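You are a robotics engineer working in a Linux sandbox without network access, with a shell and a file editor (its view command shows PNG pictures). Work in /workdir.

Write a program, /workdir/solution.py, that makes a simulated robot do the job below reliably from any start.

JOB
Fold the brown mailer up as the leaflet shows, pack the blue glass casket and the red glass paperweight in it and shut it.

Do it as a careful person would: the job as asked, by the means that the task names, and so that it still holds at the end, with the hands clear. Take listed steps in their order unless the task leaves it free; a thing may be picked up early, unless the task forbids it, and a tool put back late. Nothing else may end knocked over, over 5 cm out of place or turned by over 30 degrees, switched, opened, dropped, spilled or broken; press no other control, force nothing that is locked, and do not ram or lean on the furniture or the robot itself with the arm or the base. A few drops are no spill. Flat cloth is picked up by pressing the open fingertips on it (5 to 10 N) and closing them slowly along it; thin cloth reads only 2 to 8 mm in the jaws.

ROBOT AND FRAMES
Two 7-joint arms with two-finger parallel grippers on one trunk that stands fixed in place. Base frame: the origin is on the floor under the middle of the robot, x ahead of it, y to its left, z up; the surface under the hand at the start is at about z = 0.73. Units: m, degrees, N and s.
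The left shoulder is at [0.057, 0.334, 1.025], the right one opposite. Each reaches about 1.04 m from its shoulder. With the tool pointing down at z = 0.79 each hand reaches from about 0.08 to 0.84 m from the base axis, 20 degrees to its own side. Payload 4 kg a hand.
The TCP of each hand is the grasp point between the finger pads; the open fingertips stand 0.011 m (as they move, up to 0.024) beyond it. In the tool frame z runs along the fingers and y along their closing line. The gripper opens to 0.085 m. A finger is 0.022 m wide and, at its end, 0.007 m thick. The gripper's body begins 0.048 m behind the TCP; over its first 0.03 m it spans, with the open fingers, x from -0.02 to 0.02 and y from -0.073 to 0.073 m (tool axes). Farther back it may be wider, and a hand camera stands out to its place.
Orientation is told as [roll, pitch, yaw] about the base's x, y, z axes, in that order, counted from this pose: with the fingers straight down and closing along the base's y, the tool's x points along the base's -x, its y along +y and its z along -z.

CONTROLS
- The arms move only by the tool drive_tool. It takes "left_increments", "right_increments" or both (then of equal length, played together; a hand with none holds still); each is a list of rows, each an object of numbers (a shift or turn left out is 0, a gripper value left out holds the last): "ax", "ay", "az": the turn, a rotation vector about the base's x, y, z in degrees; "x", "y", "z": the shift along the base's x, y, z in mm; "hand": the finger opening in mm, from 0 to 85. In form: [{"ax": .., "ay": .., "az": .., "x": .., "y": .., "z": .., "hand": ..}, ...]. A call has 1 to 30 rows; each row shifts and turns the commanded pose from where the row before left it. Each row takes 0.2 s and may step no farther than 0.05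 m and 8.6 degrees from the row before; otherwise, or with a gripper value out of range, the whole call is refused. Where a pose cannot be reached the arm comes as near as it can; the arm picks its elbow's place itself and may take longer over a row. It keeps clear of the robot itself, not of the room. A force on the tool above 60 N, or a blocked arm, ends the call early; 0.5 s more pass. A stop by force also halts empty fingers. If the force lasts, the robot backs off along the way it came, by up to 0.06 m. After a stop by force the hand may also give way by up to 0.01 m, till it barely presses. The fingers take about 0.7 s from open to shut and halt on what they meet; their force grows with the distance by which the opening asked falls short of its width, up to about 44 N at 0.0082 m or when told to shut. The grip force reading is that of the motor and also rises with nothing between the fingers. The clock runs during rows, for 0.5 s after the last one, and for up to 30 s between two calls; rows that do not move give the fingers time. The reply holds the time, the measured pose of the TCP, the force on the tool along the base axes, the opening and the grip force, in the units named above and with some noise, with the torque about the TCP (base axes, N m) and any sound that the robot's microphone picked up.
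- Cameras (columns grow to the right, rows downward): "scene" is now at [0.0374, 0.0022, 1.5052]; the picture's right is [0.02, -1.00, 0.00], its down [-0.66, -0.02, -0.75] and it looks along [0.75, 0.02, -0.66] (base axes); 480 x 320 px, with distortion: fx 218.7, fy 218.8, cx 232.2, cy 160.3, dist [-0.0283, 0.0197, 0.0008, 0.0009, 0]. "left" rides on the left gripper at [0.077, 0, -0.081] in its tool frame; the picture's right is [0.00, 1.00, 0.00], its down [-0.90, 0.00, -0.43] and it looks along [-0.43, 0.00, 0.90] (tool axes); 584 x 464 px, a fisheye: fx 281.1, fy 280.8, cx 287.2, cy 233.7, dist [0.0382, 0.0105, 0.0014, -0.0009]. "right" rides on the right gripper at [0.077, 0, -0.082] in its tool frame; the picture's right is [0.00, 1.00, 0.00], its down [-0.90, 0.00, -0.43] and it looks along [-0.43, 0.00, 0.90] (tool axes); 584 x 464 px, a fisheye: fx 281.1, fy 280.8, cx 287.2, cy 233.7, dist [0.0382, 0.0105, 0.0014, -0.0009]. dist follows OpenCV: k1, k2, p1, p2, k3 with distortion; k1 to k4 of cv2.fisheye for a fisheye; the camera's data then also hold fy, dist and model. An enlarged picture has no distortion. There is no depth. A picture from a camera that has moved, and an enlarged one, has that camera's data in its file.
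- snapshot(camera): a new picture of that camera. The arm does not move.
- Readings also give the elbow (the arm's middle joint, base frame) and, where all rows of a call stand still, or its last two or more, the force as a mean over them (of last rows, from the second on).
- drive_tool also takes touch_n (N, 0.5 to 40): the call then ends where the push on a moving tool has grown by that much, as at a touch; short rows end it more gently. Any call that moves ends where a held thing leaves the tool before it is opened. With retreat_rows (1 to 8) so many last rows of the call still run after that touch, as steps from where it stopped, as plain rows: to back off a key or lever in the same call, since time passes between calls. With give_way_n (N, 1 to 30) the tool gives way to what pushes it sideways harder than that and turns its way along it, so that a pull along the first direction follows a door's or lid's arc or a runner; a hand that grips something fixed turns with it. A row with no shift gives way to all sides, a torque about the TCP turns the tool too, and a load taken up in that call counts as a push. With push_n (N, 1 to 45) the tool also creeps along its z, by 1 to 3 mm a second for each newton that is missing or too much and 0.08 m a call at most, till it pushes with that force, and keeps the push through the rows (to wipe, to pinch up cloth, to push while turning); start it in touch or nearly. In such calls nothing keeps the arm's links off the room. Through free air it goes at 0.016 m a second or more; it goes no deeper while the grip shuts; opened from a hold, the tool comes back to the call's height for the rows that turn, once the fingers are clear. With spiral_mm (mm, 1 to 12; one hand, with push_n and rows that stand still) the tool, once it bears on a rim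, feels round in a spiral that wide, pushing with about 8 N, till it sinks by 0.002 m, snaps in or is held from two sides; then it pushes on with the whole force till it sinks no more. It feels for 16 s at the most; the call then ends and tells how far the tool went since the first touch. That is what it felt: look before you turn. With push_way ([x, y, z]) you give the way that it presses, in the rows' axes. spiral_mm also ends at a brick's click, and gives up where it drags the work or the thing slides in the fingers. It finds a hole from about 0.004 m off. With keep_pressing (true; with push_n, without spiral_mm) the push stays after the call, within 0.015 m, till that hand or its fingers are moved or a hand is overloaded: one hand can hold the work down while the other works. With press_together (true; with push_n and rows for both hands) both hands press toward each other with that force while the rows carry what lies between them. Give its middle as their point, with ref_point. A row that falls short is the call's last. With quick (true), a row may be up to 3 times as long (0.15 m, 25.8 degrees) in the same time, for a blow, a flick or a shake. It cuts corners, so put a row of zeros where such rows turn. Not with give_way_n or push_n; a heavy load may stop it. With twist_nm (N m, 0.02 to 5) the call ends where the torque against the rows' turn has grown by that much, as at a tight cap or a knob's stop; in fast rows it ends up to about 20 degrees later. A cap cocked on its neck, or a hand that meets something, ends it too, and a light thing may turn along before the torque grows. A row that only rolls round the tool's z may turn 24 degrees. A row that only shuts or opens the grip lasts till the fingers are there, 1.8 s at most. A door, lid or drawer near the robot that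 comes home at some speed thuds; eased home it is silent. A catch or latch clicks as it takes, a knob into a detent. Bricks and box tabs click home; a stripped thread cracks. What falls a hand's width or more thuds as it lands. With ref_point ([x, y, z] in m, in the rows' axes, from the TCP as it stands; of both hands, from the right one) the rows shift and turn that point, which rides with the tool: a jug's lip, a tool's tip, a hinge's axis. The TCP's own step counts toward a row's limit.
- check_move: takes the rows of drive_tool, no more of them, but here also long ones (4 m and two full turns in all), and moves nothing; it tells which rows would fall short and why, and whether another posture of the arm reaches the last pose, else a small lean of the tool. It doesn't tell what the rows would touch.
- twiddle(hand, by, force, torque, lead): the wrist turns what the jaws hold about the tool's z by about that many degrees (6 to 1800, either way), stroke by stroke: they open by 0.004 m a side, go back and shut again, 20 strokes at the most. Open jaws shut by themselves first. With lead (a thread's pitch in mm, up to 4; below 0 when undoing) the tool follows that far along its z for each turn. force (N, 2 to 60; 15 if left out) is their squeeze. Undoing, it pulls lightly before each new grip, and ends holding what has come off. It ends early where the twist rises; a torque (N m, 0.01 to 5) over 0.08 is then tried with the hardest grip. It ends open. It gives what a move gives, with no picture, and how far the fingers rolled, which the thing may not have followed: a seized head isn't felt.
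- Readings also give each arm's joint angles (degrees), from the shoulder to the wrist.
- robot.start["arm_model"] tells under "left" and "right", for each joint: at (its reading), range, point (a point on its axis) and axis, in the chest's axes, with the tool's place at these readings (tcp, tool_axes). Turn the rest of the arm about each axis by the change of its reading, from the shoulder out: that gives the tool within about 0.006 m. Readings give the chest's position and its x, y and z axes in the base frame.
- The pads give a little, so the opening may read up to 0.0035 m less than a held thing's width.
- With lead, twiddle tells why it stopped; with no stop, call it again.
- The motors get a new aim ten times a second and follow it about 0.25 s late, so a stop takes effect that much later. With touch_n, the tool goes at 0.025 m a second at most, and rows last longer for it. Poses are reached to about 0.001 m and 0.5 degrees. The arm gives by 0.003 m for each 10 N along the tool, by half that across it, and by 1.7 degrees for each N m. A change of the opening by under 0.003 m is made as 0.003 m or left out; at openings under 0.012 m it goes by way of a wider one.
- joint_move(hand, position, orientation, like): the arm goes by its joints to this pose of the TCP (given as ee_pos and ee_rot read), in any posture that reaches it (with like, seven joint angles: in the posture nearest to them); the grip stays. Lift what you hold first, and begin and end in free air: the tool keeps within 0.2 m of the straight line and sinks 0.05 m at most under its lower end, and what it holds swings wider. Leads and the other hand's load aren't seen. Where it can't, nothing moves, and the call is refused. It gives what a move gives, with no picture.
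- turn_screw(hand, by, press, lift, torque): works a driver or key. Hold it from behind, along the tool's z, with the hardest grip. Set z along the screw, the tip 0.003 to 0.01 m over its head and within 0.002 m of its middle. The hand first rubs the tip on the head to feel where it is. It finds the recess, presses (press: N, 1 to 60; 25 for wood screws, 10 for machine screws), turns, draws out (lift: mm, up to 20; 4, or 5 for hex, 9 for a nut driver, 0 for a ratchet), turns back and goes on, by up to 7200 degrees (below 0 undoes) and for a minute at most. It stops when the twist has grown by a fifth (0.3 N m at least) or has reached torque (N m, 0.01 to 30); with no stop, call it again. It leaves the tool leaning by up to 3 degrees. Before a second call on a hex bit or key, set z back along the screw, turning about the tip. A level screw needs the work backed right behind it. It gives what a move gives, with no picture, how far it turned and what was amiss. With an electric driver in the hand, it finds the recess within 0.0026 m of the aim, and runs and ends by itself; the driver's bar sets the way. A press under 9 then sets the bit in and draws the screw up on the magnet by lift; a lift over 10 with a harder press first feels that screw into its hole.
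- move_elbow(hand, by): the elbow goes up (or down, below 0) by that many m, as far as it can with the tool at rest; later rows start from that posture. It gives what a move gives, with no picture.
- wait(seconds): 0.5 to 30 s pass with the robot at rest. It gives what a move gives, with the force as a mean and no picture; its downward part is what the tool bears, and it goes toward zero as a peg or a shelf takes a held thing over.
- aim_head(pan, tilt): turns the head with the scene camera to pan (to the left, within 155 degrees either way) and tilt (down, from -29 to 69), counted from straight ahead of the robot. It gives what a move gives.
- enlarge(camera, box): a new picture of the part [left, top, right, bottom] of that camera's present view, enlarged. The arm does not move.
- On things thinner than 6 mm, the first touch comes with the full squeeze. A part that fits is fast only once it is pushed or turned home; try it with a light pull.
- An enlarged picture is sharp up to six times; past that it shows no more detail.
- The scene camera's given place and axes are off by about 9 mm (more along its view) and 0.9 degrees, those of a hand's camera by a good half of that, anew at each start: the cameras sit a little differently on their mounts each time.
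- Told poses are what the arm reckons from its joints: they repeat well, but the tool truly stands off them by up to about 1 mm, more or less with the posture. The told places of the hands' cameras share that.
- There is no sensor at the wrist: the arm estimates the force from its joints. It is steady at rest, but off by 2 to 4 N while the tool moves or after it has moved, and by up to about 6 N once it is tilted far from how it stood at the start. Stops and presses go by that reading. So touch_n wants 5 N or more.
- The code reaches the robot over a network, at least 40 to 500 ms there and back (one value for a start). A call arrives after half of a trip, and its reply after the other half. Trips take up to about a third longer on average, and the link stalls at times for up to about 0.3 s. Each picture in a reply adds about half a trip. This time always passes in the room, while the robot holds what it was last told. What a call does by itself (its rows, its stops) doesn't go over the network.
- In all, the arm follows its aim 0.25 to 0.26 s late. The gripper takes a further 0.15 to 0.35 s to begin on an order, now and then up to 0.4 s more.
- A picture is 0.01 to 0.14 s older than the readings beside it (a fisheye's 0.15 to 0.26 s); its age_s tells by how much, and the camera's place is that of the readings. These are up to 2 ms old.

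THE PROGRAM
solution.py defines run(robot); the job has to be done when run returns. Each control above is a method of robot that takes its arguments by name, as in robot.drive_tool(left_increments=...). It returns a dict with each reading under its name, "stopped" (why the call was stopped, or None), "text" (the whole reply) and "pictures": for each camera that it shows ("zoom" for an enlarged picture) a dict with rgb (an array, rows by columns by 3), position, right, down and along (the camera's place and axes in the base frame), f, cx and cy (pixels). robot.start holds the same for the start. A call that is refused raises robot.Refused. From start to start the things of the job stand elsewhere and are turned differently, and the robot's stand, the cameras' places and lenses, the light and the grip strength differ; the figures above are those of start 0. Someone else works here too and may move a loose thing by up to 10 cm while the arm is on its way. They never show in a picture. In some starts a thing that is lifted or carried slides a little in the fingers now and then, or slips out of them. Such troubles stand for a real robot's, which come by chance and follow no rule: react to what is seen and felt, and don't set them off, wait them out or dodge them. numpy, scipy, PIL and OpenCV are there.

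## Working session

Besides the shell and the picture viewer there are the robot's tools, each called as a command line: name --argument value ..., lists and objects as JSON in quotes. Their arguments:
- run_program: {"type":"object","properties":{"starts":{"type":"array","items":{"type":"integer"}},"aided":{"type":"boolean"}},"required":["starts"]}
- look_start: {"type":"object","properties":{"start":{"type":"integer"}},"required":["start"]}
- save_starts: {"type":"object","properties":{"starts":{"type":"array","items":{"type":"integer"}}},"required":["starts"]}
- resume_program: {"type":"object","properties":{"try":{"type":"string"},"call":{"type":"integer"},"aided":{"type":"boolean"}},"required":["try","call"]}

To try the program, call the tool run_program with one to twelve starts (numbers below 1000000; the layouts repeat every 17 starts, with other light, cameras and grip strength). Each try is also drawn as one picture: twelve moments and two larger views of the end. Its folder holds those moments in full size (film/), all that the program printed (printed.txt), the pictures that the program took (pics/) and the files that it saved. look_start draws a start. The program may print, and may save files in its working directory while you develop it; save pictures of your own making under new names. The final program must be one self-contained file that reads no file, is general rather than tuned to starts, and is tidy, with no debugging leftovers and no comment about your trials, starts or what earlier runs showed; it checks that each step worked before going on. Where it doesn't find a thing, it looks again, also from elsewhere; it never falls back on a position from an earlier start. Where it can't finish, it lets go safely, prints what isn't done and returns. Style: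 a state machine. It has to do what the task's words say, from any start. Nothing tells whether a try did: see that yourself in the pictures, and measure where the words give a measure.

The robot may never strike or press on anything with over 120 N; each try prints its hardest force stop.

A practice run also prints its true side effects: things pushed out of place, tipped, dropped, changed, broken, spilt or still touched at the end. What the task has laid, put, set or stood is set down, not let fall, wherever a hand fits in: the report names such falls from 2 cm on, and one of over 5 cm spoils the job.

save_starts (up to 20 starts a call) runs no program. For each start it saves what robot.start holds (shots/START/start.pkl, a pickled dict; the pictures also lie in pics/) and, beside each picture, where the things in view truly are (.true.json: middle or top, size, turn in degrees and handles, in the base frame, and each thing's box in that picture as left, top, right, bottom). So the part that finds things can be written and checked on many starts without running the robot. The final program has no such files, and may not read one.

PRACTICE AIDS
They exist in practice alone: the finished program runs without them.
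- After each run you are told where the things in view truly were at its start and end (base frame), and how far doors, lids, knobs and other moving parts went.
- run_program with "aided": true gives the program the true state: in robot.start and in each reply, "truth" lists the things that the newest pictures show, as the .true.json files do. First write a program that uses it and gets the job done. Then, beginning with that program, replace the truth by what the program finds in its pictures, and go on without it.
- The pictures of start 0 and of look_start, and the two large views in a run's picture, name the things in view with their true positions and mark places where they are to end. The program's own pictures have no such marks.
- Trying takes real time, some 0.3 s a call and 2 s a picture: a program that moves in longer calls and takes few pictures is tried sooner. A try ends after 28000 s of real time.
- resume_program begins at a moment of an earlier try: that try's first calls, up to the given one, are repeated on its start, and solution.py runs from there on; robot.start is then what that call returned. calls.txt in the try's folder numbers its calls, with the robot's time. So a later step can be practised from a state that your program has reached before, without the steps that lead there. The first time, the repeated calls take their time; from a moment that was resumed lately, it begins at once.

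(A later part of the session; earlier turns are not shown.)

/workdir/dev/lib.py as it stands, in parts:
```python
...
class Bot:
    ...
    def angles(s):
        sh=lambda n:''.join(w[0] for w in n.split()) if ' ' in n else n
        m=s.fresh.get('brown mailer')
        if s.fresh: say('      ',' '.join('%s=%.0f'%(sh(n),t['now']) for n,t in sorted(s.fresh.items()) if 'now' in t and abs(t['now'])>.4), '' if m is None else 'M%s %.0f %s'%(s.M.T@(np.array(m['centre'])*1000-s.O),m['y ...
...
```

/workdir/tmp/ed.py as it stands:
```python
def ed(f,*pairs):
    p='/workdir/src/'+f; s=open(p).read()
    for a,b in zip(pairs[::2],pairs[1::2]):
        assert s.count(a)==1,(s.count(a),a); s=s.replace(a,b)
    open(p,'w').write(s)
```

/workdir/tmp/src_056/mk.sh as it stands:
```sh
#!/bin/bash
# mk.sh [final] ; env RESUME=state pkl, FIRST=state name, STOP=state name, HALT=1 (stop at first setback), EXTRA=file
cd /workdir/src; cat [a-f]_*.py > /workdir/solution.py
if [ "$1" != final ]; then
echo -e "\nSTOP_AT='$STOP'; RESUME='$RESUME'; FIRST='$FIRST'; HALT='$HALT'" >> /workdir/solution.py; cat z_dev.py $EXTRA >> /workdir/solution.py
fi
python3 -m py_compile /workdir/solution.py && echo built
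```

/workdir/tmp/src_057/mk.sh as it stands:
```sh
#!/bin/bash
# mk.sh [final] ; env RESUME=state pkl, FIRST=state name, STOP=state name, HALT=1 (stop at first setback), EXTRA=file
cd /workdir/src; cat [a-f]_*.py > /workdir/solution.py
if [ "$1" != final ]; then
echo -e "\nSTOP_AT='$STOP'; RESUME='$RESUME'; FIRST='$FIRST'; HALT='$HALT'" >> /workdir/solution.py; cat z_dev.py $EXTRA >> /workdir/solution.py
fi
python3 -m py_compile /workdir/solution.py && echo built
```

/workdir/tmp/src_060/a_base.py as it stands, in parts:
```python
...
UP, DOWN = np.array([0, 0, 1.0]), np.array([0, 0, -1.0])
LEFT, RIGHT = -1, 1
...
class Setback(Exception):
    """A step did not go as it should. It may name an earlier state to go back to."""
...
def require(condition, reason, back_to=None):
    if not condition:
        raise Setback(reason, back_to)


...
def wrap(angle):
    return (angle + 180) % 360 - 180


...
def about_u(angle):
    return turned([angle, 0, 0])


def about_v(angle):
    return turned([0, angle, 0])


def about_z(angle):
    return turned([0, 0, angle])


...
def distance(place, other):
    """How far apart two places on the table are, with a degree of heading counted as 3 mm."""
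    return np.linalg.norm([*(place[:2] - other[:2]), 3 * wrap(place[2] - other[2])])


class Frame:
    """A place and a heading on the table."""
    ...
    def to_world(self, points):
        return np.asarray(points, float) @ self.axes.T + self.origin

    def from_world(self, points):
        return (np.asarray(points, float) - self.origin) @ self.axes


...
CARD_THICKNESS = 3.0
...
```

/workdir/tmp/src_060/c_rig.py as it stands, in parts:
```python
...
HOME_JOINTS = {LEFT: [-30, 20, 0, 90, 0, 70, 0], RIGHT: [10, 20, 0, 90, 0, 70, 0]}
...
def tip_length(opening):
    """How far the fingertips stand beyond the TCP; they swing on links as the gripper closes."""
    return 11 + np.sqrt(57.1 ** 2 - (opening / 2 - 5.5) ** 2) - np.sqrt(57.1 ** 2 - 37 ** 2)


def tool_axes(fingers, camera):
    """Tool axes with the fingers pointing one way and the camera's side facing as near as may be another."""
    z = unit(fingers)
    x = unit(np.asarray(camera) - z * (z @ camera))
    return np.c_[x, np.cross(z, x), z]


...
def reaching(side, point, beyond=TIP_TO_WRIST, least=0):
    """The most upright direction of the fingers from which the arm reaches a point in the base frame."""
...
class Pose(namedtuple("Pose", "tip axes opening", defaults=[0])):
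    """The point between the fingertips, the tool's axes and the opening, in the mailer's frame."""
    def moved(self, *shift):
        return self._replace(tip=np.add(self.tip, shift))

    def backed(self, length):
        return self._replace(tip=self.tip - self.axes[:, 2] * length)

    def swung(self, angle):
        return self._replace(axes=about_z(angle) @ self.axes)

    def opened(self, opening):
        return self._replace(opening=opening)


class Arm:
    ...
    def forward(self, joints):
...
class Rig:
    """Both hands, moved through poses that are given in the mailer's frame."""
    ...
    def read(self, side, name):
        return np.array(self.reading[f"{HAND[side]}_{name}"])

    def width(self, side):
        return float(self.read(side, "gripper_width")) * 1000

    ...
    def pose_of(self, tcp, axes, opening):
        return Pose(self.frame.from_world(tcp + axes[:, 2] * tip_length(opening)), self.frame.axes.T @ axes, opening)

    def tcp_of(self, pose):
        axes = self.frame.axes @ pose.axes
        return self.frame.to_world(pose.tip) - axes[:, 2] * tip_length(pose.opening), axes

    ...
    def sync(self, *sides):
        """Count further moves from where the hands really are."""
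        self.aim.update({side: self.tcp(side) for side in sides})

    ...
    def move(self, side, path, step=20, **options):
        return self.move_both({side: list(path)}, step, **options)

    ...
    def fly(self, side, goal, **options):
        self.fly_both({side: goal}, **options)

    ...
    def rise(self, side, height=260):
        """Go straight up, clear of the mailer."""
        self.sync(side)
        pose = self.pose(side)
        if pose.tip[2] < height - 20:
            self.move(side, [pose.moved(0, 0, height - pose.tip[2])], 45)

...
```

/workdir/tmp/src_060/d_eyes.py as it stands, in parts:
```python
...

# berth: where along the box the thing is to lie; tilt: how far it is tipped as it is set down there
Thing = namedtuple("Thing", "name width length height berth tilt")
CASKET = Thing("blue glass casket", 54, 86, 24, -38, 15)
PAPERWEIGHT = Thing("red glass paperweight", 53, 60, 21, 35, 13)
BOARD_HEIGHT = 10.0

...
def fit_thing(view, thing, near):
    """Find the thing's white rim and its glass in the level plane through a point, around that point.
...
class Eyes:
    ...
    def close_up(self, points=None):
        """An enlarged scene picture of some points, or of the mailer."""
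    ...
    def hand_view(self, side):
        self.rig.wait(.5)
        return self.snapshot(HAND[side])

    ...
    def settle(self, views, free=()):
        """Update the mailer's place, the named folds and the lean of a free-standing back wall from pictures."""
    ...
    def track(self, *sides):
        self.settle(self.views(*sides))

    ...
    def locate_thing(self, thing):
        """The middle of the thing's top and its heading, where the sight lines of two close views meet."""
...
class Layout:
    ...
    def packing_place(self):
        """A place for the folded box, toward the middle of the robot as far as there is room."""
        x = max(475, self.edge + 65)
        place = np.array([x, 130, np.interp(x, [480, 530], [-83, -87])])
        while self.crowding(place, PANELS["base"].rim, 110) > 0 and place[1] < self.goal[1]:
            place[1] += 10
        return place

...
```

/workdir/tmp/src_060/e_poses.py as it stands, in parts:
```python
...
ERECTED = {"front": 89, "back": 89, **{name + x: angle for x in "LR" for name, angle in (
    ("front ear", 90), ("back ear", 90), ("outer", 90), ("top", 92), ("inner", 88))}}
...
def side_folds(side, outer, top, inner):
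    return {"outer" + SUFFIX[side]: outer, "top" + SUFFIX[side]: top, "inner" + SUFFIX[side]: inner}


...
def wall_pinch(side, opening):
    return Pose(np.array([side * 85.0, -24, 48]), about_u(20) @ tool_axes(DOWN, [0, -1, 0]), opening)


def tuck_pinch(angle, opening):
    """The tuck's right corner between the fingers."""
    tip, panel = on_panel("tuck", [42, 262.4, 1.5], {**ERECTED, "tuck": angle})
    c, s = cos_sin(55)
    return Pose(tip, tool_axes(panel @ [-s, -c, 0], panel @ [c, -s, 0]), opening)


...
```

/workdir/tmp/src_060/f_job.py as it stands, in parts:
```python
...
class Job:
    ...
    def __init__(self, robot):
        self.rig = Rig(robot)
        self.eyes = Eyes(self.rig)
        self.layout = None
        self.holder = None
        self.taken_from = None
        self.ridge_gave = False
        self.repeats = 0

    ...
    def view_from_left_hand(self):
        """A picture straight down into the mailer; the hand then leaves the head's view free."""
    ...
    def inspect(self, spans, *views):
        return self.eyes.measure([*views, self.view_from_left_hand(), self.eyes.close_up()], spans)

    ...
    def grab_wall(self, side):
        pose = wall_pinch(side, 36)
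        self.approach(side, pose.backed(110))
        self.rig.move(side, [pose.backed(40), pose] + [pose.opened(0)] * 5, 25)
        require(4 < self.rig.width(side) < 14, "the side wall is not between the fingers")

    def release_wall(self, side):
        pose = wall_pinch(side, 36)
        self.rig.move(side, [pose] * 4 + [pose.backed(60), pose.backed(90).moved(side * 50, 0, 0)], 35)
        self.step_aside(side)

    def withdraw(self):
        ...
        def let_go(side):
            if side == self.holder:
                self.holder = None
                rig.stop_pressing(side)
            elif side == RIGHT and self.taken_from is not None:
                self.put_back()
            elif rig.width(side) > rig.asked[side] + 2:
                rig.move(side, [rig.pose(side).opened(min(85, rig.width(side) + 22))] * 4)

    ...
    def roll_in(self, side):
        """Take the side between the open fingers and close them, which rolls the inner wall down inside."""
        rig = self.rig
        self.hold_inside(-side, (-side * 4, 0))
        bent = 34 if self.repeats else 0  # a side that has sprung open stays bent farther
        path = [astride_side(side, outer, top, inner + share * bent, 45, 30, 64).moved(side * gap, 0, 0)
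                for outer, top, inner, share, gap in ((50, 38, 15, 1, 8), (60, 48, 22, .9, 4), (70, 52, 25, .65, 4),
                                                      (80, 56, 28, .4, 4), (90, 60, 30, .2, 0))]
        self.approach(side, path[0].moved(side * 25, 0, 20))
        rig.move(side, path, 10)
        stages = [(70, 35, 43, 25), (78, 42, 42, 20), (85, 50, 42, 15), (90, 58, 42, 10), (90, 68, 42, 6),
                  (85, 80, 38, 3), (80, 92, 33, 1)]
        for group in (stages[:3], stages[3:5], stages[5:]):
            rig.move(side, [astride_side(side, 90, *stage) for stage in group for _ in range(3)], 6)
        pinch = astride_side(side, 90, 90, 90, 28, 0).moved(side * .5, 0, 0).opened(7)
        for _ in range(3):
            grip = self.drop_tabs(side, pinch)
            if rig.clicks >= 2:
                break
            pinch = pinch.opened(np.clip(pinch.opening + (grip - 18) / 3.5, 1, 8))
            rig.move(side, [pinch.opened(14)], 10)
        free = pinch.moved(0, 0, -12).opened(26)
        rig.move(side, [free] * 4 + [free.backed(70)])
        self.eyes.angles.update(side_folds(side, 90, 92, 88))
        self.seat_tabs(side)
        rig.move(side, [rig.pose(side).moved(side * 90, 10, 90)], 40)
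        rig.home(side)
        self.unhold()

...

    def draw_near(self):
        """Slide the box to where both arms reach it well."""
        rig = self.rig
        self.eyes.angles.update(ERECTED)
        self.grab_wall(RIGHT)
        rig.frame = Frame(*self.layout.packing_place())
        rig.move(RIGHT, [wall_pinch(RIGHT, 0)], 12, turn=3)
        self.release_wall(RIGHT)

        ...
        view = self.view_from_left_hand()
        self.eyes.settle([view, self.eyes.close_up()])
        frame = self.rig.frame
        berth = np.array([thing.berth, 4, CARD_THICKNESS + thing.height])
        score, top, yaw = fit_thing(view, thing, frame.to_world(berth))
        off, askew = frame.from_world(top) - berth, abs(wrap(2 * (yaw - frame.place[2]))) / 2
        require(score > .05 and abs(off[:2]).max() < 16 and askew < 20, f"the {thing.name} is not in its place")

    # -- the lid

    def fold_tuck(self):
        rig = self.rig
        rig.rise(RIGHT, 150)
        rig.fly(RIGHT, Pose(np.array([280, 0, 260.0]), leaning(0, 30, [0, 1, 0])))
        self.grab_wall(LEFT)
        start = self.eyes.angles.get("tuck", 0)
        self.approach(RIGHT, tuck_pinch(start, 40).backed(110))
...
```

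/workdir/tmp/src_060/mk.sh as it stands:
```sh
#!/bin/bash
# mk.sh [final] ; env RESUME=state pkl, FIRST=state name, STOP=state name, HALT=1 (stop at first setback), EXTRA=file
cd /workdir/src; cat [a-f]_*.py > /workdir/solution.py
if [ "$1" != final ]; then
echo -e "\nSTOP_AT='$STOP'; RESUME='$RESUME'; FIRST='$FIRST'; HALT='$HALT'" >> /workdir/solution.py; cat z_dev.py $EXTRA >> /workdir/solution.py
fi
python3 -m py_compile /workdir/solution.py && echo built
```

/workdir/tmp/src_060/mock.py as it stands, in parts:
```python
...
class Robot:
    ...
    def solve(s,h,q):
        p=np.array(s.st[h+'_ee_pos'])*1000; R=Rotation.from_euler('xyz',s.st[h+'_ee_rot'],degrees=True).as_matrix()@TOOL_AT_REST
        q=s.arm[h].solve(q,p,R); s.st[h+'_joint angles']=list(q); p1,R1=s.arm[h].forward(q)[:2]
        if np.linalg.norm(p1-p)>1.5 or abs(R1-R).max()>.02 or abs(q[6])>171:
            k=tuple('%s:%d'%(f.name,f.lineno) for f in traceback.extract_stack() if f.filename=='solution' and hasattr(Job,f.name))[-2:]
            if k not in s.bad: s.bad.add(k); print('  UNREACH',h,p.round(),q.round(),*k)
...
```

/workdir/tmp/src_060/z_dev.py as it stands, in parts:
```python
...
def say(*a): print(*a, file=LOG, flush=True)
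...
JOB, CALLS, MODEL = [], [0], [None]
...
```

```bash
cd /workdir; cat > tmp/e1.py <<'E'
exec(open('tmp/ed.py').read())
ed('d_eyes.py',
'''# berth: where along the box the thing is to lie; tilt: how far it is tipped as it is set down there
Thing = namedtuple("Thing", "name width length height berth tilt")
CASKET = Thing("blue glass casket", 54, 86, 24, -38, 15)
PAPERWEIGHT = Thing("red glass paperweight", 53, 60, 21, 35, 13)
''','''# berth: where along the box the thing is to lie; limit: how far to the right it may reach there
Thing = namedtuple("Thing", "name width length height berth limit")
CASKET = Thing("blue glass casket", 54, 86, 24, -38, 6)
PAPERWEIGHT = Thing("red glass paperweight", 53, 60, 21, 35, 78)
''')
ed('e_poses.py',
'''def tuck_pinch(angle, opening):''','''def tipped_at(u):
    """How a hand that reaches into the box this far along it is tipped, so as to clear the nearer side wall."""
    return about_v(np.clip(-.38 * u, -15, 15))


def tuck_pinch(angle, opening):''')
s=open('src/f_job.py').read()
a=s.index('    def draw_near(self):'); b=s.index('    # -- the lid')
s=s[:a]+'''    def slide_box(self, place):
        self.grab_wall(RIGHT)
        self.rig.frame = Frame(*place)
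        self.rig.move(RIGHT, [wall_pinch(RIGHT, 0)], 12, turn=3)
        self.release_wall(RIGHT)

    def draw_near(self):
        """Slide the box to where both arms reach it well."""
        self.eyes.angles.update(ERECTED)
        self.slide_box(self.layout.packing_place())

    def check_near(self):
        self.inspect({})
        require(distance(self.rig.frame.place, self.layout.packing_place()) < 25, "the box did not slide along")

    def pick_up(self, thing):
        """Take the thing across its width. Gives how far the hand leans about the fingers' closing line.

        A thing that has slipped from the fingers may lie in the box, or so near it that the box has to make room.
        """
        rig = self.rig
        top, yaw = self.eyes.locate_thing(thing)
        tip = top - UP * (thing.height - 10)
        u = rig.frame.from_world(tip)[0]
        inside = u < 85
        if 85 <= u < 170:
            rig.rise(RIGHT, 180)
            self.slide_box(rig.frame.place + rig.frame.axes @ [max(u - 180, -75), 0, 0])
        tipped = rig.frame.axes @ tipped_at(u if inside else 0) @ rig.frame.axes.T

        def grip(yaw):
            needed = reaching(RIGHT, tip + UP * 60) @ about_z(yaw)[:, 1]
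            lean = float(np.clip(np.degrees(np.arcsin(needed)), 8, 25))
            axes = tipped @ about_z(yaw) @ about_u(lean) @ tool_axes(DOWN, [0, -1, 0])
            tcp = tip - axes[:, 2] * tip_length(thing.width)
            joints = rig.arms[RIGHT].solve(HOME_JOINTS[RIGHT], tcp + UP * 60, axes)
            short = np.linalg.norm(rig.arms[RIGHT].forward(joints)[0] - tcp - UP * 60)
            strain = abs(wrap(yaw - rig.frame.place[2])) if inside else abs(wrap(joints[6])) + 20 * short
            return strain, lean, rig.pose_of(tcp, axes, thing.width)

        _, lean, pose = min(grip(yaw), grip(yaw + 180), key=lambda choice: choice[0])
        ready = pose.opened(thing.width + 12 if inside or self.repeats % 3 == 2 else 85)
        rig.fly(RIGHT, ready.moved(0, 0, 80 if inside else 60))
        score, seen, _ = fit_thing(self.eyes.hand_view(RIGHT), thing, top)
        require(score > .08 and np.linalg.norm(seen - top) < 9, f"the {thing.name} has moved")
        rig.sync(RIGHT)
        rig.move(RIGHT, [ready.moved(0, 0, 35)], 25)
        blocked = rig.move(RIGHT, [ready.moved(0, 0, 4 if inside else 2)], 10, touch_n=10)
        require(not blocked, f"the fingers do not pass beside the {thing.name}")
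        rig.move(RIGHT, [pose.opened(thing.width + 6)] * 3 + [pose.opened(thing.width - 12)] * 4)
        require(abs(rig.width(RIGHT) - thing.width) < 6, f"the {thing.name} is not between the fingers")
        self.carried = thing, rig.tcp_of(pose.opened(thing.width - 12))
        return lean

    def still_holding(self):
        return abs(self.rig.width(RIGHT) - self.carried[0].width) < 6

    def picked_at(self):
        thing, (tcp, axes) = self.carried
        return self.rig.pose_of(tcp, axes, thing.width - 12)

    def set_down(self, pose):
        """Lower the carried thing until it stands, and open the fingers just clear of it."""
        rig, thing = self.rig, self.carried[0]
        rig.move(RIGHT, [pose.moved(0, 0, 20), pose.moved(0, 0, -3)], 8, carrying=True, touch_n=9)
        rig.sync(RIGHT)
        require(rig.pose(RIGHT).tip[2] < pose.tip[2] + 18, f"the {thing.name} does not go down")
        self.carried = None
        free = rig.pose(RIGHT).opened(thing.width + 6)
        rig.move(RIGHT, [free] * 5)
        rig.move(RIGHT, [free.backed(30), free.backed(100)], 25)

    def put_back(self):
        rig = self.rig
        if self.still_holding():
            rig.rise(RIGHT, 130)
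            rig.fly(RIGHT, self.picked_at().moved(0, 0, 100), carrying=True)
            self.set_down(self.picked_at())
        self.carried = None

    def pack(self, thing):
        """Carry the thing low to the box, look at the box once more and set the thing down inside."""
        rig, side = self.rig, np.sign(thing.berth)
        lean = self.pick_up(thing)
        held, tipped = self.picked_at(), tipped_at(thing.berth)
        half = side * thing.width / 2
        goal = Pose(np.array([thing.berth - half, 4, 3.5]) + tipped @ [half, 0, 10],
                    tipped @ about_u(lean) @ tool_axes(DOWN, [0, -1, 0]), held.opening)
        over = goal.moved(-side * 8, -4, 88)
        if held.tip[0] < 85:
            rig.move(RIGHT, [held.backed(95)], 15, carrying=True)
        else:
            rig.move(RIGHT, [held.moved(0, 0, 45)], 15, carrying=True)
            rig.fly(RIGHT, goal.swung(-25)._replace(tip=np.array([185, -40, 70.0])), carrying=True)
            self.eyes.track(RIGHT)
            rig.sync(RIGHT)
            rig.move(RIGHT, [over._replace(tip=np.array([u, v, 108.0])) for u, v in ((160, -25), (90, -8))], 20,
                     carrying=True)
        rig.move(RIGHT, [over], 20, carrying=True)
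        require(self.still_holding(), f"the {thing.name} slipped out")
        self.set_down(goal)
        rig.move(RIGHT, [rig.pose(RIGHT)._replace(tip=np.array([230, -70, 150.0]))], 35)

    def check_packed(self, thing):
        """The thing has to lie in its part of the box and leave room along the walls for the lid's flaps."""
        view = self.view_from_left_hand()
        self.eyes.settle([view, self.eyes.close_up()])
        frame = self.rig.frame
        score, top, yaw = fit_thing(view, thing, frame.to_world([thing.berth, 4, CARD_THICKNESS + thing.height]))
        u, v, _ = frame.from_world(top)
        half_u, half_v, _ = abs(about_z(yaw - frame.place[2])) @ [thing.width / 2, thing.length / 2, 0]
        require(score > .05 and half_u - 78 < u < thing.limit - half_u and v - half_v > -52,
                f"the {thing.name} is not in its place")

'''+s[b:]
s=s.replace('self.taken_from = None\n        self.ridge','self.carried = None\n        self.ridge').replace('self.taken_from is not None','self.carried is not None')
assert 'taken_from' not in s
s=s.replace('''        self.eyes.angles.update(side_folds(side, 90, 92, 88))
        self.seat_tabs''','''        self.eyes.angles.update(side_folds(side, 90, 92, 88), front=88, back=88)
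        self.seat_tabs''')
open('src/f_job.py','w').write(s)
E
python3 tmp/e1.py; cat src/geo.py; cat src/mock.py; cat src/x_hold.py
```

```text
# clearance tool on the final code
import os; os.environ['S']='5'; os.environ['PLACE']='[]'
exec(open('/workdir/src/mock.py').read())
np.set_printoptions(precision=1,suppress=True,linewidth=200)
src=open('/workdir/dev/geo.py').read(); ext=tip_length
exec(src[src.index('def _fill'):src.index('PTS=')]); exec(src[src.index('def _box'):src.index('def clear')]); exec(src[src.index('_G='):src.index('A=ARMS')])
PTS={n:_fill(p.corners[:,:2]) for n,p in PANELS.items()}
def clear(pose,ang,skip=(),n=3):
    tip,R,w=pose; T=folded(ang); out=[]
    for nm,P in PTS.items():
        if nm in skip: continue
        q=(P@T[nm][0].T+T[nm][1]-tip)@R*[1,1,-1]
        for k,d in parts(q,w).items(): out.append((round(float(d.min())-1.5),nm,k))
    return sorted(out)[:n]
ARM={h:Arm(Robot(5).start,h) for h in HAND}
def ik(h,p,place=(470,200,-90),q=None):
    rig=Rig.__new__(Rig); rig.frame=Frame(*place); t,R=rig.tcp_of(p); q=ARM[h].solve(HOME_JOINTS[h] if q is None else q,t,R); return q,np.linalg.norm(ARM[h].forward(q)[0]-t)
# dry run: kinematics only, vision stubbed. S=start PLACE=x,y
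import warnings; warnings.simplefilter('ignore')
import pickle,json,sys,os,copy,traceback,numpy as np
os.makedirs('/tmp/mock',exist_ok=True); os.chdir('/tmp/mock')
G={}; exec(compile(''.join(open('/workdir/src/'+f).read() for f in sorted(os.listdir('/workdir/src')) if f[0] in 'abcdef' and f[1]=='_'),'solution','exec'),G); globals().update(G)
class Robot:
    class Refused(Exception): pass
    def __init__(s,i):
        s.start=pickle.load(open(f'/workdir/shots/{i}/start.pkl','rb')); s.T={t['name']:t for c in('scene','left','right') for t in json.load(open(f'/workdir/shots/{i}/pics/000_{c}.true.json'))['things']}
        s.st=copy.deepcopy(s.start); s.calls=0; s.arm={HAND[h]:Arm(s.start,h) for h in HAND}; s.bad=set(); s.pics=0
    def rep(s): s.calls+=1; return dict(s.st)
    def drive_tool(s,left_increments=None,right_increments=None,**k):
        if left_increments and right_increments: assert len(left_increments)==len(right_increments)
        for h,rows in(('left',left_increments),('right',right_increments)):
            if rows is None: continue
            assert 1<=len(rows)<=30; json.dumps(rows)
            for r in rows:
                d=np.array([r.get(a,0) for a in 'xyz']); w=np.array([r.get('a'+a,0) for a in 'xyz'])
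                assert np.linalg.norm(d)<=50 and np.linalg.norm(w)<=8.6 and 0<=r.get('hand',0)<=85
                s.st[h+'_ee_pos']=list(s.st[h+'_ee_pos']+d/1000)
                s.st[h+'_ee_rot']=list((Rotation.from_rotvec(w,degrees=True)*Rotation.from_euler('xyz',s.st[h+'_ee_rot'],degrees=True)).as_euler('xyz',degrees=True))
                s.solve(h,s.st[h+'_joint angles'])
                if 'hand' in r: s.st[h+'_gripper_width']=r['hand']/1000
            st=[f.name for f in traceback.extract_stack()]
            if 'grab_wall' in st: s.st[h+'_gripper_width']=.008
            if 'pack' in st and s.st[h+'_gripper_width']<.05: s.st[h+'_gripper_width']=.054
            if 'raise_back' in st and s.st[h+'_gripper_width']<.002: s.st[h+'_gripper_width']=.003
        s.st['time_s']+=.2*len(left_increments or right_increments)+.7; r=s.rep()
        if 'seat_tabs' in st: r['text']='heard: click, click'
        return r
    def joint_move(s,hand,position,orientation,like=None):
        s.st[hand+'_ee_pos']=position; s.st[hand+'_ee_rot']=orientation; s.solve(hand,like); return s.rep()
    def solve(s,h,q):
        p=np.array(s.st[h+'_ee_pos'])*1000; R=Rotation.from_euler('xyz',s.st[h+'_ee_rot'],degrees=True).as_matrix()@TOOL_AT_REST
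        q=s.arm[h].solve(q,p,R); s.st[h+'_joint angles']=list(q); p1,R1=s.arm[h].forward(q)[:2]
        if np.linalg.norm(p1-p)>1.5 or abs(R1-R).max()>.02 or abs(q[6])>171:
            k=tuple('%s:%d'%(f.name,f.lineno) for f in traceback.extract_stack() if f.filename=='solution' and hasattr(Job,f.name))[-2:]
            if k not in s.bad: s.bad.add(k); print('  UNREACH',h,p.round(),q.round(),*k)
    def __getattr__(s,n):
        if n in('wait','aim_head','move_elbow'): return lambda **k:s.rep()
        raise AttributeError(n)
def trial(i,place=None):
    r=Robot(i); m=r.T['brown mailer']; V=View('scene',r.start['pictures']['scene'],{'scene':np.zeros(6)},{})
    def pic(*a,**k): r.pics+=1; return V
    Eyes.hand_view=Eyes.close_up=pic; Eyes.overview=lambda s:(setattr(s,'wide',V),pic())[1]; Eyes.settle=lambda s,v,f=():None
    Eyes.measure=lambda s,v,spans:s.angles
    F=Frame(*(np.array(m['centre'][:2])*1000),m['yaw']) if place is None else Frame(*place)
    G['find_blank']=lambda v:None if any(f.name=='measure_blank' for f in traceback.extract_stack()) else F; G['fit_mailer']=lambda v,f,*a,**k:Fit(f,{},999,1); View.edges=lambda *a:(np.zeros(99),0,0,0)
    def T(th): return r.T.get(th.name) or dict(centre=[.6,-.2,.75],yaw=0)
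    G['spot_thing']=lambda v,th:np.array(T(th)['centre'][:2])*1000
    def ft(v,th,near):
        if any(f.name=='check_packed' for f in traceback.extract_stack()): return 1,near,-90
        return 1,np.r_[np.array(T(th)['centre'][:2])*1000,740+th.height],T(th)['yaw']+(90 if th is PAPERWEIGHT else 0)
    G['fit_thing']=ft; G['meeting']=lambda e,p:(p[0],0)
    if place is not None: Layout.suits=lambda *a:True; Layout.packing_place=lambda s:np.array([max(475,place[0]+15),place[1]-70,np.interp(place[0]+15,[480,530],[-83,-87])]); Layout.__init__=lambda *a:None
    if os.environ.get('EXTRA'): exec(open('/workdir/src/'+os.environ['EXTRA']).read(),globals(),dict(r=r))
    print('start',i); run(r); print('  ok',r.calls,'calls',r.pics,'pics',round(r.st['time_s']),'s')
if os.environ.get('UPTO'):
    for n in list(STATES)[int(os.environ['UPTO']):]: del STATES[n]
P=os.environ.get('PLACE')
for i in os.environ.get('S','5').split(','):
    for p in (eval(P) if P else [None]): p and print(p); trial(int(i),p and np.array(p,float))
def x_test(self):
    rig = self.rig
    self.approach(RIGHT, Pose(np.array([25, 188, 130.]), leaning(-40, 28, [.6, .8, 0])))
    for az, lean, force, brace in ((-40, 28, 22, (4, 0)), (-40, 28, 18, (4, 0)), (-40, 24, 26, (4, 0)), (-40, 28, 26, (8, -8)), (-20, 28, 26, (4, 0)), (-40, 28, 24, (4, -3))):
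        axes = leaning(az, lean, [.6, .8, 0]); spot = Pose(np.r_[25, 188, corner_drop(axes)], axes, 0)
        say('TRY', az, lean, force, brace)
        rig.sync(RIGHT); rig.move(RIGHT, [spot.moved(0, 0, 30), spot.moved(0, 0, 6)], 45)
        try:
            rig.press(RIGHT, force, 8); rig.press(RIGHT, force, 6, (rig.force(RIGHT)[:2] - brace) / 1.3)
            rig.wait(1); say(rig.force(RIGHT))
        except Setback as e:
            say(rig.reading['text'][:700].replace('\n', ' | '))
        rig.stop_pressing(RIGHT)
    raise _Stop
STATES['lift a wing'] = State(x_test, x_test)
```

```bash
cd /workdir; cat > src/x_drop.py <<'E'
DROPS = eval(open('/workdir/tmp/drops.txt').read()) if False else __DROPS__
_mv = Rig.move
def mv(self, side, path, *a, **k):
    path = list(path)
    if k.get('carrying') and abs(path[-1].tip[2] - 108) < .01 and JOB[0].carried and DROPS.get(JOB[0].carried[0].name[0]):
        d = np.array(DROPS[JOB[0].carried[0].name[0]].pop(0), float)
        say('DROP at', d)
        p = path[-1]._replace(tip=d)
        _mv(self, side, ([path[0]] if d[2] > 100 else []) + [p], 20, carrying=True)
        _mv(self, side, [p.opened(68)] * 5)
        JOB[0].carried = None
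        raise Setback('dropped on purpose')
    return _mv(self, side, path, *a, **k)
Rig.move = mv
E
cat > tmp/drop.sh <<'E'
#!/bin/bash
sed "s/^DROPS.*/DROPS = $1/" /workdir/src/x_drop.py > /workdir/src/x_drop2.py
RESUME=/workdir/runs/060_start34/state_481.pkl STOP="${2-fold the tuck}" EXTRA=x_drop2.py /workdir/src/mk.sh
E
chmod +x tmp/drop.sh; S=4 PLACE="[(480,200,-87)]" python3 src/mock.py; tmp/drop.sh "dict(b=[(150,-45,45),(10,-8,108)], r=[(55,-8,108)])"; sed -n 478,484p runs/060_start34/calls.txt | cut -c1-150
```

```text
(480, 200, -87)
start 4
  UNREACH left [469. 380. 866.] [-65.  69. -16. 114. -66.  74. 173.] flatten_wing:1347 approach:1128
  UNREACH left [478. 370. 866.] [-63.  69. -17. 113. -67.  73. 173.] flatten_wing:1349
  UNREACH left [507. 330. 864.] [-58.  70. -20. 114. -72.  70. 174.] flatten_wing:1350
The mailer is folded, packed and shut.
  ok 404 calls 140 pics 924 s
built
478 918.7 s wait
479 918.8 s snapshot
480 921.7 s drive_tool
481 921.8 s enlarge
482 921.9 s snapshot
483 925.7 s drive_tool
484 926.7 s wait
```

resume_program --try "060_start34" --call 481 --aided true

```text
start 34: the program ran to its end; ended at 1310 s after 264 calls; force stops 0; side effects: post casket was dropped, not set down; post weight was dropped, not set down; blue glass casket was let fall 9 cm into its place; red glass paperweight was let fall 9 cm into its place; picture: runs/061_start34/film.png
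truly, at the start (base frame, m): brown mailer middle [0.591, 0.221, 0.731], turned -39.0 degrees; blue glass casket middle [0.654, -0.046, 0.752], turned -48.0 degrees; brown mailer inside top [0.593, 0.224, 0.733], turned -39.0 degrees; red glass paperweight middle [0.569, -0.108, 0.75], turned -150.0 degrees; order board middle [0.617, -0.073, 0.735], turned -54.0 degrees; brown mailer left outer wall middle [0.496, 0.298, 0.731], turned to -0.0 degrees (shut 90.0, open 0.0); brown mailer left front ear middle [0.449, 0.221, 0.731], turned to -0.0 degrees (shut 90.0, open 0.0); brown mailer left wall top middle [0.467, 0.322, 0.731], turned to 0.0 degrees (shut 90.0, open 0.0); brown mailer left inner wall middle [0.438, 0.345, 0.731], turned to 0.0 degrees (shut 90.0, open 0.0); brown mailer right front ear middle [0.62, 0.082, 0.731], turned to -0.0 degrees (shut 90.0, open 0.0); brown mailer front wall middle [0.534, 0.151, 0.731], turned to 0.0 degrees (shut 90.0, open 0.0); brown mailer left back ear middle [0.562, 0.36, 0.731], turned to 0.0 degrees (shut 90.0, open 0.0); brown mailer back wall middle [0.648, 0.291, 0.731], turned to -0.0 degrees (shut 90.0, open 0.0); brown mailer left lid wing middle [0.625, 0.425, 0.731], turned to 0.0 degrees (shut 90.0, open 0.0); brown mailer right wall top middle [0.715, 0.12, 0.731], turned to 0.0 degrees (shut 90.0, open 0.0); brown mailer right inner wall middle [0.743, 0.097, 0.731], turned to 0.0 degrees (shut 90.0, open 0.0)
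truly, at the end (base frame, m): brown mailer middle [0.463, 0.205, 0.731], turned -84.0 degrees; blue glass casket middle [0.466, 0.238, 0.745], turned -83.0 degrees; brown mailer inside top [0.467, 0.205, 0.733], turned -84.0 degrees; red glass paperweight middle [0.458, 0.183, 0.749], turned 8.0 degrees; brown mailer left lid wing middle [0.51, 0.313, 0.854], turned to 1.4 degrees (shut 90.0, open 0.0); brown mailer left wall top middle [0.448, 0.339, 0.784], turned to 56.6 degrees (shut 90.0, open 0.0); brown mailer left inner wall middle [0.452, 0.307, 0.798], turned to 58.4 degrees (shut 90.0, open 0.0); brown mailer left outer wall middle [0.451, 0.316, 0.756], turned to 45.7 degrees (shut 90.0, open 0.0); brown mailer left front ear middle [0.421, 0.288, 0.765], turned to 84.2 degrees (shut 90.0, open 0.0); brown mailer left back ear middle [0.486, 0.295, 0.765], turned to 84.6 degrees (shut 90.0, open 0.0); brown mailer tuck flap middle [0.524, 0.211, 0.94], turned to 0.1 degrees (shut 90.0, open 0.0); blue glass wheel middle [0.601, -0.516, 0.748], turned 90.0 degrees; brown mailer lid middle [0.522, 0.211, 0.854], turned to 0.4 degrees (shut 90.0, open 0.0); kaleidoscope barrel middle [0.599, -0.652, 0.795], turned -82.0 degrees; brown mailer front wall middle [0.405, 0.199, 0.765], turned to 88.0 degrees (shut 90.0, open 0.0); brown mailer back wall middle [0.52, 0.211, 0.766], turned to 88.4 degrees (shut 90.0, open 0.0)
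truly, parts that move: brown mailer left outer wall turns from 90 (shut) to 0 (open) degrees: -0 at the start, -0 to 90.4 on the way, 45.7 at the end; brown mailer left front ear turns from 90 (shut) to 0 (open) degrees: -0 at the start, -27.7 to 148.4 on the way, 84.2 at the end; brown mailer left wall top turns from 90 (shut) to 0 (open) degrees: 0 at the start, -0.4 to 99.2 on the way, 56.6 at the end; brown mailer left inner wall turns from 90 (shut) to 0 (open) degrees: 0 at the start, -0.1 to 105.2 on the way, 58.4 at the end; brown mailer right front ear turns from 90 (shut) to 0 (open) degrees: -0 at the start, -27.7 to 149.3 on the way, 89.5 at the end; brown mailer front wall turns from 90 (shut) to 0 (open) degrees: 0 at the start, 0 to 148.2 on the way, 88 at the end; brown mailer left back ear turns from 90 (shut) to 0 (open) degrees: 0 at the start, -31.1 to 147 on the way, 84.6 at the end; brown mailer back wall turns from 90 (shut) to 0 (open) degrees: -0 at the start, -0 to 149.3 on the way, 88.4 at the end
Not done: pack the paperweight, fold the tuck, fold the righ
```

```bash
cd /workdir; cut -c1-200 runs/061_start34/log.txt | grep -v "check_packed:16.. 1\|withdraw" | head -150
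```

```text
STATE pack the casket call 481 try 1
  pick_up:1559 919 r[250 67 123] F[1 0 -1] w36 e1 q12/-10/49/-19 beR=90 feR=90 iL=58 iR=97 oR=90 tL=51 tR=82 wR=5
THING 1 blue 0.63 [652.  -47.2 764. ] err [-2.  -1.2  0. ] 0 tilt 0
  pick_up:1559 924 r[260 92 123] F[-1 -2 0] w36 e1 q0/0/50/28 
THING 2 blue 0.56 [650.  -47.2 764. ] err [-4.  -1.2  0. ] 0 tilt 0
THING 2 blue 0.63 [652.  -47.2 764. ] err [-2.  -1.2  0. ] 0 tilt 0
THING 2 blue 0.56 [650.  -47.2 764. ] err [-4.  -1.2  0. ] 0 tilt 0
THING 2 blue 0.65 [652.1 -47.2 763.5] err [-1.9 -1.2 -0.5] 0 tilt 0
THING 2 blue 0.58 [650.1 -47.2 763.5] err [-3.9 -1.2 -0.5] 0 tilt 0
  pick_up:1580 927 r[238 153 78] F[-1 0 0] w85 e1 q4/-1/87/16 ba=88
THING 3 blue 0.48 [653.2 -45.2 762.9] err [-0.8  0.8 -1.1] 0 tilt 0
  pick_up:1584 930 r[237 151 54] F[0 -1 0] w85 e1 q3/-1/84/16 
  pick_up:1585 931 r[237 152 21] F[0 -1 0] w85 e0 q3/-1/80/16 
  pick_up:1587 933 r[237 152 20] F[0 -1 -2] w54 e1 q3/-1/82/16 
  pack:1630 935 r[237 151 66] F[-1 0 -2] w54 e1 q3/-1/87/16 
  pack:1631 939 r[185 -41 73] F[1 1 -1] w54 e1 q-19/27/20/98 fr=88
SEE 4 pack:1632 at [473.1 169.7 -83.2] moved [ 2.1 -0.1 -0.2] err [-0.9 -0.3 -0.2] n=528 q=0.68 iL=88/58 iR=88/97 tL=92/51 tR=92/82
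DROP at [150. -45.  45.]
  pack:1634 943 r[150 -44 47] F[1 -1 0] w54 e1 q-31/34/21/118 feL=85
  pack:1634 945 r[150 -45 45] F[1 0 0] w68 e0 q-30/34/21/117 
FAIL pack the casket pack Setback('dropped on purpose')
PRINT pack the casket: dropped on purpose
  check_packed:1643 962 l[-19 -70 215] F[-1 0 0] w0 e1 q-40/17/52/-50 
  check_packed:1643 962 ELBOW l[-19 -70 215] F[-1 0 -1] w0 e1 q-40/17/51/-50 
  check_packed:1643 967 l[-299 -70 215] F[-2 0 -1] w0 e1 q-16/-3/47/20 
SEE 5 check_packed:1644 at [472.5 169.6 -83.4] moved [-0.6 -0.1 -0.2] err [-1.5 -0.4 -0.4] n=315 q=0.83 iL=88/58 iR=88/97 oL=90/51 tL=92/51 tR=92/82
THING 6 blue -0.00 [408.1 143.8 757. ] err [-35.9 128.8   3. ] 87 tilt 0
FAIL pack the casket check_packed Setback('the blue glass casket is not in its place')
PRINT pack the casket: the blue glass casket is not in its place
STATE pack the casket call 515 try 2
  pick_up:1559 973 r[187 -136 128] F[-1 0 -1] w68 e1 q-10/8/35/-36 
THING 7 blue 0.35 [436.8  11.8 764. ] err [-7.2 -3.2 10. ] -1 tilt 0
  pick_up:1559 977 r[192 -99 129] F[0 -1 -1] w68 e1 q-24/18/38/11 
THING 8 blue 0.37 [435.8  13.8 764. ] err [-8.2 -1.2 10. ] -1 tilt 0
THING 8 blue 0.35 [436.8  11.8 764. ] err [-7.2 -3.2 10. ] -1 tilt 0
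THING 8 blue 0.37 [435.8  13.8 764. ] err [-8.2 -1.2 10. ] -1 tilt 0
THING 8 blue 0.71 [441.6  13.3 753.9] err [-2.4 -1.7 -0.1] -1 tilt 0
THING 8 blue 0.76 [440.6  13.3 753.9] err [-3.4 -1.7 -0.1] -1 tilt 0
  pick_up:1564 980 r[191 -99 180] F[1 -1 0] w68 e1 q-27/14/47/15 
  grab_wall:1163 984 r[84 -61 152] F[-1 -1 -1] w36 e1 q-43/54/56/89 
  grab_wall:1163 986 ELBOW r[84 -61 152] F[0 0 -2] w36 e1 q-17/36/46/102 
SEE 9 grab_wall:1163 at [475.7 166.5 -82. ] moved [ 3.2 -3.1  1.4] err [ 1.7 -3.5  1. ] n=268 q=0.50 iL=88/58 iR=88/97 oL=90/51 tL=92/51 tR=92/82
  grab_wall:1164 991 r[86 -24 48] F[0 0 -1] w10 e1 q-10/42/32/99 
  slide_box:1541 992 r[85 -24 48] F[2 -1 0] w10 e1 q-11/41/36/97 
  release_wall:1169 994 r[136 -55 133] F[1 0 -2] w36 e1 q-16/37/41/102 
  release_wall:1170 1001 r[225 -52 156] F[1 0 -1] w36 e16 q18/-20/50/-26 
  release_wall:1170 1003 r[240 -53 160] F[-1 0 0] w36 e3 q36/-32/57/-87 
  release_wall:1170 1004 ELBOW r[240 -53 160] F[-1 -1 1] w36 e3 q30/-29/56/-90 
  pick_up:1580 1008 r[179 -49 68] F[1 0 0] w85 e1 q9/-13/57/-29 
THING 10 blue 0.45 [447.3  15.4 753. ] err [ 3.3  0.4 -1. ] -1 tilt 0
  pick_up:1584 1010 r[181 -49 44] F[1 0 1] w85 e1 q8/-13/55/-28 
  pick_up:1585 1012 r[180 -49 11] F[1 0 0] w85 e0 q7/-14/51/-27 
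  pick_up:1587 1014 r[180 -49 11] F[0 0 -3] w54 e0 q8/-14/52/-28 
  pack:1630 1015 r[180 -49 56] F[0 0 -2] w54 e0 q8/-13/57/-29 
  pack:1631 1021 r[185 -42 73] F[1 0 -2] w54 e1 q-26/40/24/83 
  pack:1631 1022 ELBOW r[185 -42 72] F[0 0 -1] w54 e1 q-20/31/22/91 
SEE 11 pack:1632 at [466.6 198.1 -83.7] moved [-2.6  0.3 -0.4] err [-1.4 -0.9 -0.7] n=493 q=0.65 iL=88/58 iR=88/98 oL=90/51 tL=92/51 tR=92/82
DROP at [ 10.  -8. 108.]
  pack:1634 1028 r[11 -8 109] F[0 0 -1] w54 e1 q-35/31/46/113 
  pack:1634 1029 r[10 -8 108] F[0 1 2] w68 e0 q-34/31/45/113 heard: thud
FAIL pack the casket pack Setback('dropped on purpose')
PRINT pack the casket: dropped on purpose
SEE 12 check_packed:1644 at [465.7 197.8 -83.8] moved [-0.9 -0.3 -0.1] err [-1.3 -1.2 -0.8] n=303 q=0.81 iL=88/58 iR=88/98 oL=90/50 tL=92/51 tR=92/82
THING 13 blue 0.65 [459.6 191.  757. ] err [0.6 0.  0. ] -1 tilt 0
FAIL pack the casket check_packed Setback('the blue glass casket is not in its place')
PRINT pack the casket: the blue glass casket is not in its place
STATE pack the casket call 561 try 3
  pick_up:1559 1053 r[58 -78 128] F[2 0 -2] w68 e1 q-11/9/49/-35 
THING 14 blue 0.48 [461.2 187.8 764. ] err [ 2.2 -3.2  7. ] 1 tilt 0
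  pick_up:1559 1057 r[54 -39 129] F[0 1 0] w68 e1 q-24/21/54/12 
THING 15 blue 0.51 [460.2 189.8 764. ] err [ 1.2 -1.2  7. ] -1 tilt 0
THING 15 blue 0.48 [461.2 187.8 764. ] err [ 2.2 -3.2  7. ] 1 tilt 0
THING 15 blue 0.51 [460.2 189.8 764. ] err [ 1.2 -1.2  7. ] -1 tilt 0
THING 15 blue 0.74 [459.8 189.5 753.9] err [ 0.8 -1.5 -3.1] -1 tilt 0
THING 15 blue 0.81 [458.8 188.5 753.9] err [-0.2 -2.5 -3.1] -1 tilt 0
  pick_up:1580 1063 r[9 -8 93] F[1 0 0] w65 e1 q-40/45/73/108 
  pick_up:1580 1065 ELBOW r[8 -8 92] F[-1 0 -1] w65 e1 q-1/10/65/126 
THING 16 blue 0.70 [458.  186.8 757.1] err [-1.  -4.2  0.1] -1 tilt 0
  pick_up:1584 1068 r[9 -8 48] F[0 0 0] w65 e1 q0/9/60/125 
  pick_up:1585 1069 r[8 -7 16] F[1 -1 -1] w65 e1 q0/9/57/124 
  pick_up:1587 1071 r[8 -8 15] F[1 0 -2] w54 e0 q0/9/57/124 
  pack:1628 1073 r[3 -22 109] F[1 -1 -3] w54 e0 q-1/10/67/124 
  pack:1636 1075 r[-25 0 110] F[1 0 -1] w54 e1 q-7/2/46/131 
  set_down:1602 1079 r[-34 4 22] F[1 0 4] w54 e3 q-8/3/36/131 iL=62 oL=46 tL=58
  set_down:1607 1080 r[-35 5 19] F[1 1 3] w61 e1 q-8/3/36/131 
  set_down:1608 1082 r[-9 -10 112] F[0 1 0] w60 e4 q-8/2/43/131 iL=58
  pack:1639 1084 r[231 -71 146] F[1 0 0] w60 e4 q-18/-2/31/152 tL=57
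SEE 17 check_packed:1644 at [461.1 204.2 -84.7] moved [-4.6  6.4 -0.8] err [-1.9 -0.8 -0.7] n=306 q=0.83 iL=88/58 iR=88/98 oL=90/46 tL=92/57 tR=92/82
THING 18 blue 0.82 [463.6 236.5 757. ] err [-2.4 -1.5  0. ] -1 tilt 0
STATE pack the paperweight call 587 try 1
  pick_up:1559 1093 r[238 -64 261] F[0 0 -1] w60 e1 q-17/-4/51/152 
  pick_up:1559 1100 JM r[594 -137 251] F[-1 -1 -1] w60 e358 q9/0/65/13 
  pick_up:1559 1104 r[336 -15 124] F[0 0 0] w60 e1 q-2/2/37/-30 
THING 19 red  1.25 [ 566.7 -109.2  761. ] err [-2.3 -1.2  0. ] 0 tilt 0
  pick_up:1559 1108 r[346 13 122] F[1 0 -1] w60 e2 q-17/13/40/16 
THING 20 red  1.16 [ 565.7 -109.2  761. ] err [-3.3 -1.2  0. ] 0 tilt 0
THING 20 red  1.25 [ 566.7 -109.2  761. ] err [-2.3 -1.2  0. ] 0 tilt 0
THING 20 red  1.16 [ 565.7 -109.2  761. ] err [-3.3 -1.2  0. ] 0 tilt 0
THING 20 red  1.24 [ 566.2 -109.2  761.1] err [-2.8 -1.2  0.1] 0 tilt 0
THING 20 red  1.16 [ 566.2 -109.2  761.1] err [-2.8 -1.2  0.1] 0 tilt 0
  pick_up:1580 1112 r[323 76 80] F[0 -1 0] w85 e1 q-9/8/67/0 
THING 21 red  1.32 [ 570.2 -106.2  761.1] err [1.2 1.8 0.1] 0 tilt 0
  pick_up:1584 1114 r[321 76 55] F[-1 -1 -1] w85 e1 q-9/9/64/0 
  pick_up:1585 1116 r[322 76 22] F[-1 -1 0] w85 e1 q-9/9/60/0 
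  pick_up:1587 1118 r[321 76 22] F[-1 -1 0] w53 e1 q-9/9/62/0 
  pack:1630 1120 r[321 75 68] F[-1 1 -2] w53 e1 q-9/8/67/0 
  pack:1631 1124 r[186 -39 71] F[0 0 -4] w53 e2 q-34/39/71/85 
  pack:1631 1126 ELBOW r[185 -39 71] F[-1 -1 -2] w53 e2 q-7/19/64/99 
SEE 22 pack:1632 at [461.5 204.3 -84.3] moved [0.4 0.  0.3] err [-1.5 -0.7 -0.3] n=269 q=0.60 iL=88/58 iR=88/98 oL=90/46 tL=92/57 tR=92/82
DROP at [ 55.  -8. 108.]
  pack:1634 1132 r[54 -9 110] F[0 -1 -2] w53 e1 q-13/26/79/118 
  pack:1634 1133 r[54 -8 109] F[0 0 -2] w68 e1 q-13/26/78/119 
FAIL pack the paperweight pack Setback('dropped on purpose')
PRINT pack the paperweight: dropped on purpose
SEE 23 check_packed:1644 at [461.  204.2 -84.7] moved [-0.5 -0.1 -0.3] err [-2.  -0.8 -0.7] n=306 q=0.82 iL=88/58 iR=88/98 oL=90/46 tL=92/57 tR=92/82
THING 24 red  0.00 [404.2 105.7 754. ] err [-53.8 -77.3 -13. ] 80 tilt 163
FAIL pack the paperweight check_packed Setback('the red glass paperweight is not in its place')
PRINT pack the paperweight: the red glass paperweight is not in its place
STATE pack the paperweight call 625 try 2
  pick_up:1559 1158 r[396 -31 272] F[-1 -1 -2] w68 e0 q-4/1/61/0 
  pick_up:1559 1163 r[135 -125 272] F[0 0 -1] w68 e1 q-21/8/65/-6 
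  pick_up:1559 1168 r[519 71 272] F[-2 0 -2] w68 e1 q-1/0/66/0 
FAIL pack the paperweight pack Setback('the red glass paperweight is not in view')
PRINT pack the paperweight: the red glass paperweight is not in view
SEE 25 check_packed:1644 at [460.9 204.1 -84.6] moved [-0.1 -0.1  0. ] err [-2.1 -0.9 -0.6] n=305 q=0.82 iL=88/58 iR=88/98 oL=90/46 tL=92/57 tR=92/82
THING 26 red  0.00 [404.1 105.6 754. ] err [-53.9 -77.4 -13. ] 80 tilt 163
FAIL pack the paperweight check_packed Setback('the red glass paperweight is not in its place')
PRINT pack the paperweight: the red glass paperweight is not in its place
STATE pack the paperweight call 645 try 3
  pick_up:1559 1184 r[394 -31 273] F[1 0 -1] w68 e1 q-9/2/61/-2 
  pick_up:1559 1189 r[133 -127 271] F[1 0 0] w68 e1 q-23/9/64/-8 
  pick_up:1559 1194 r[519 73 272] F[-1 -1 -1] w68 e1 q-2/1/67/0 
FAIL pack the paperweight pack Setback('the red glass paperweight is not in view')
PRINT pack the paperweight: the red glass paperweight is not in view
SEE 27 check_packed:1644 at [460.9 204.2 -84.7] moved [-0.   0.1 -0. ] err [-2.1 -0.8 -0.7] n=308 q=0.82 iL=88/58 iR=88/98 oL=90/46 tL=92/57 tR=92/82
THING 28 red  0.00 [404.1 105.7 754. ] err [-53.9 -77.3 -13. ] 80 tilt 163
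FAIL pack the paperweight check_packed Setback('the red glass paperweight is not in its place')
PRINT pack the paperweight: the red glass paperweight is not in its place
STATE pack the paperweight call 665 try 4
  pick_up:1559 1210 r[396 -32 272] F[1 -1 -1] w68 e1 q-9/2/61/-1 
  pick_up:1559 1214 r[133 -126 272] F[0 0 -1] w68 e1 q-22/10/64/-8 
  pick_up:1559 1220 r[517 72 272] F[0 0 -1] w68 e1 q-2/0/66/0 
FAIL pack the paperweight pack Setback('the red glass paperweight is not in view')
PRINT pack the paperweight: the red glass paperweight is not in view
SEE 29 check_packed:1644 at [460.9 204.1 -84.7] moved [ 0.1 -0.1  0. ] err [-2.1 -0.9 -0.7] n=303 q=0.82 iL=88/58 iR=88/98 oL=90/46 tL=92/57 tR=92/82
THING 30 red  0.00 [404.2 105.7 754. ] err [-53.8 -77.3 -13. ] 80 tilt 163
FAIL pack the paperweight check_packed Setback('the red glass paperweight is not in its place')
PRINT pack the paperweight: the red glass paperweight is not in its place
STATE pack the paperweight call 685 try 5
  pick_up:1559 1236 r[395 -31 271] F[1 0 -1] w68 e1 q-8/2/61/-1 
```

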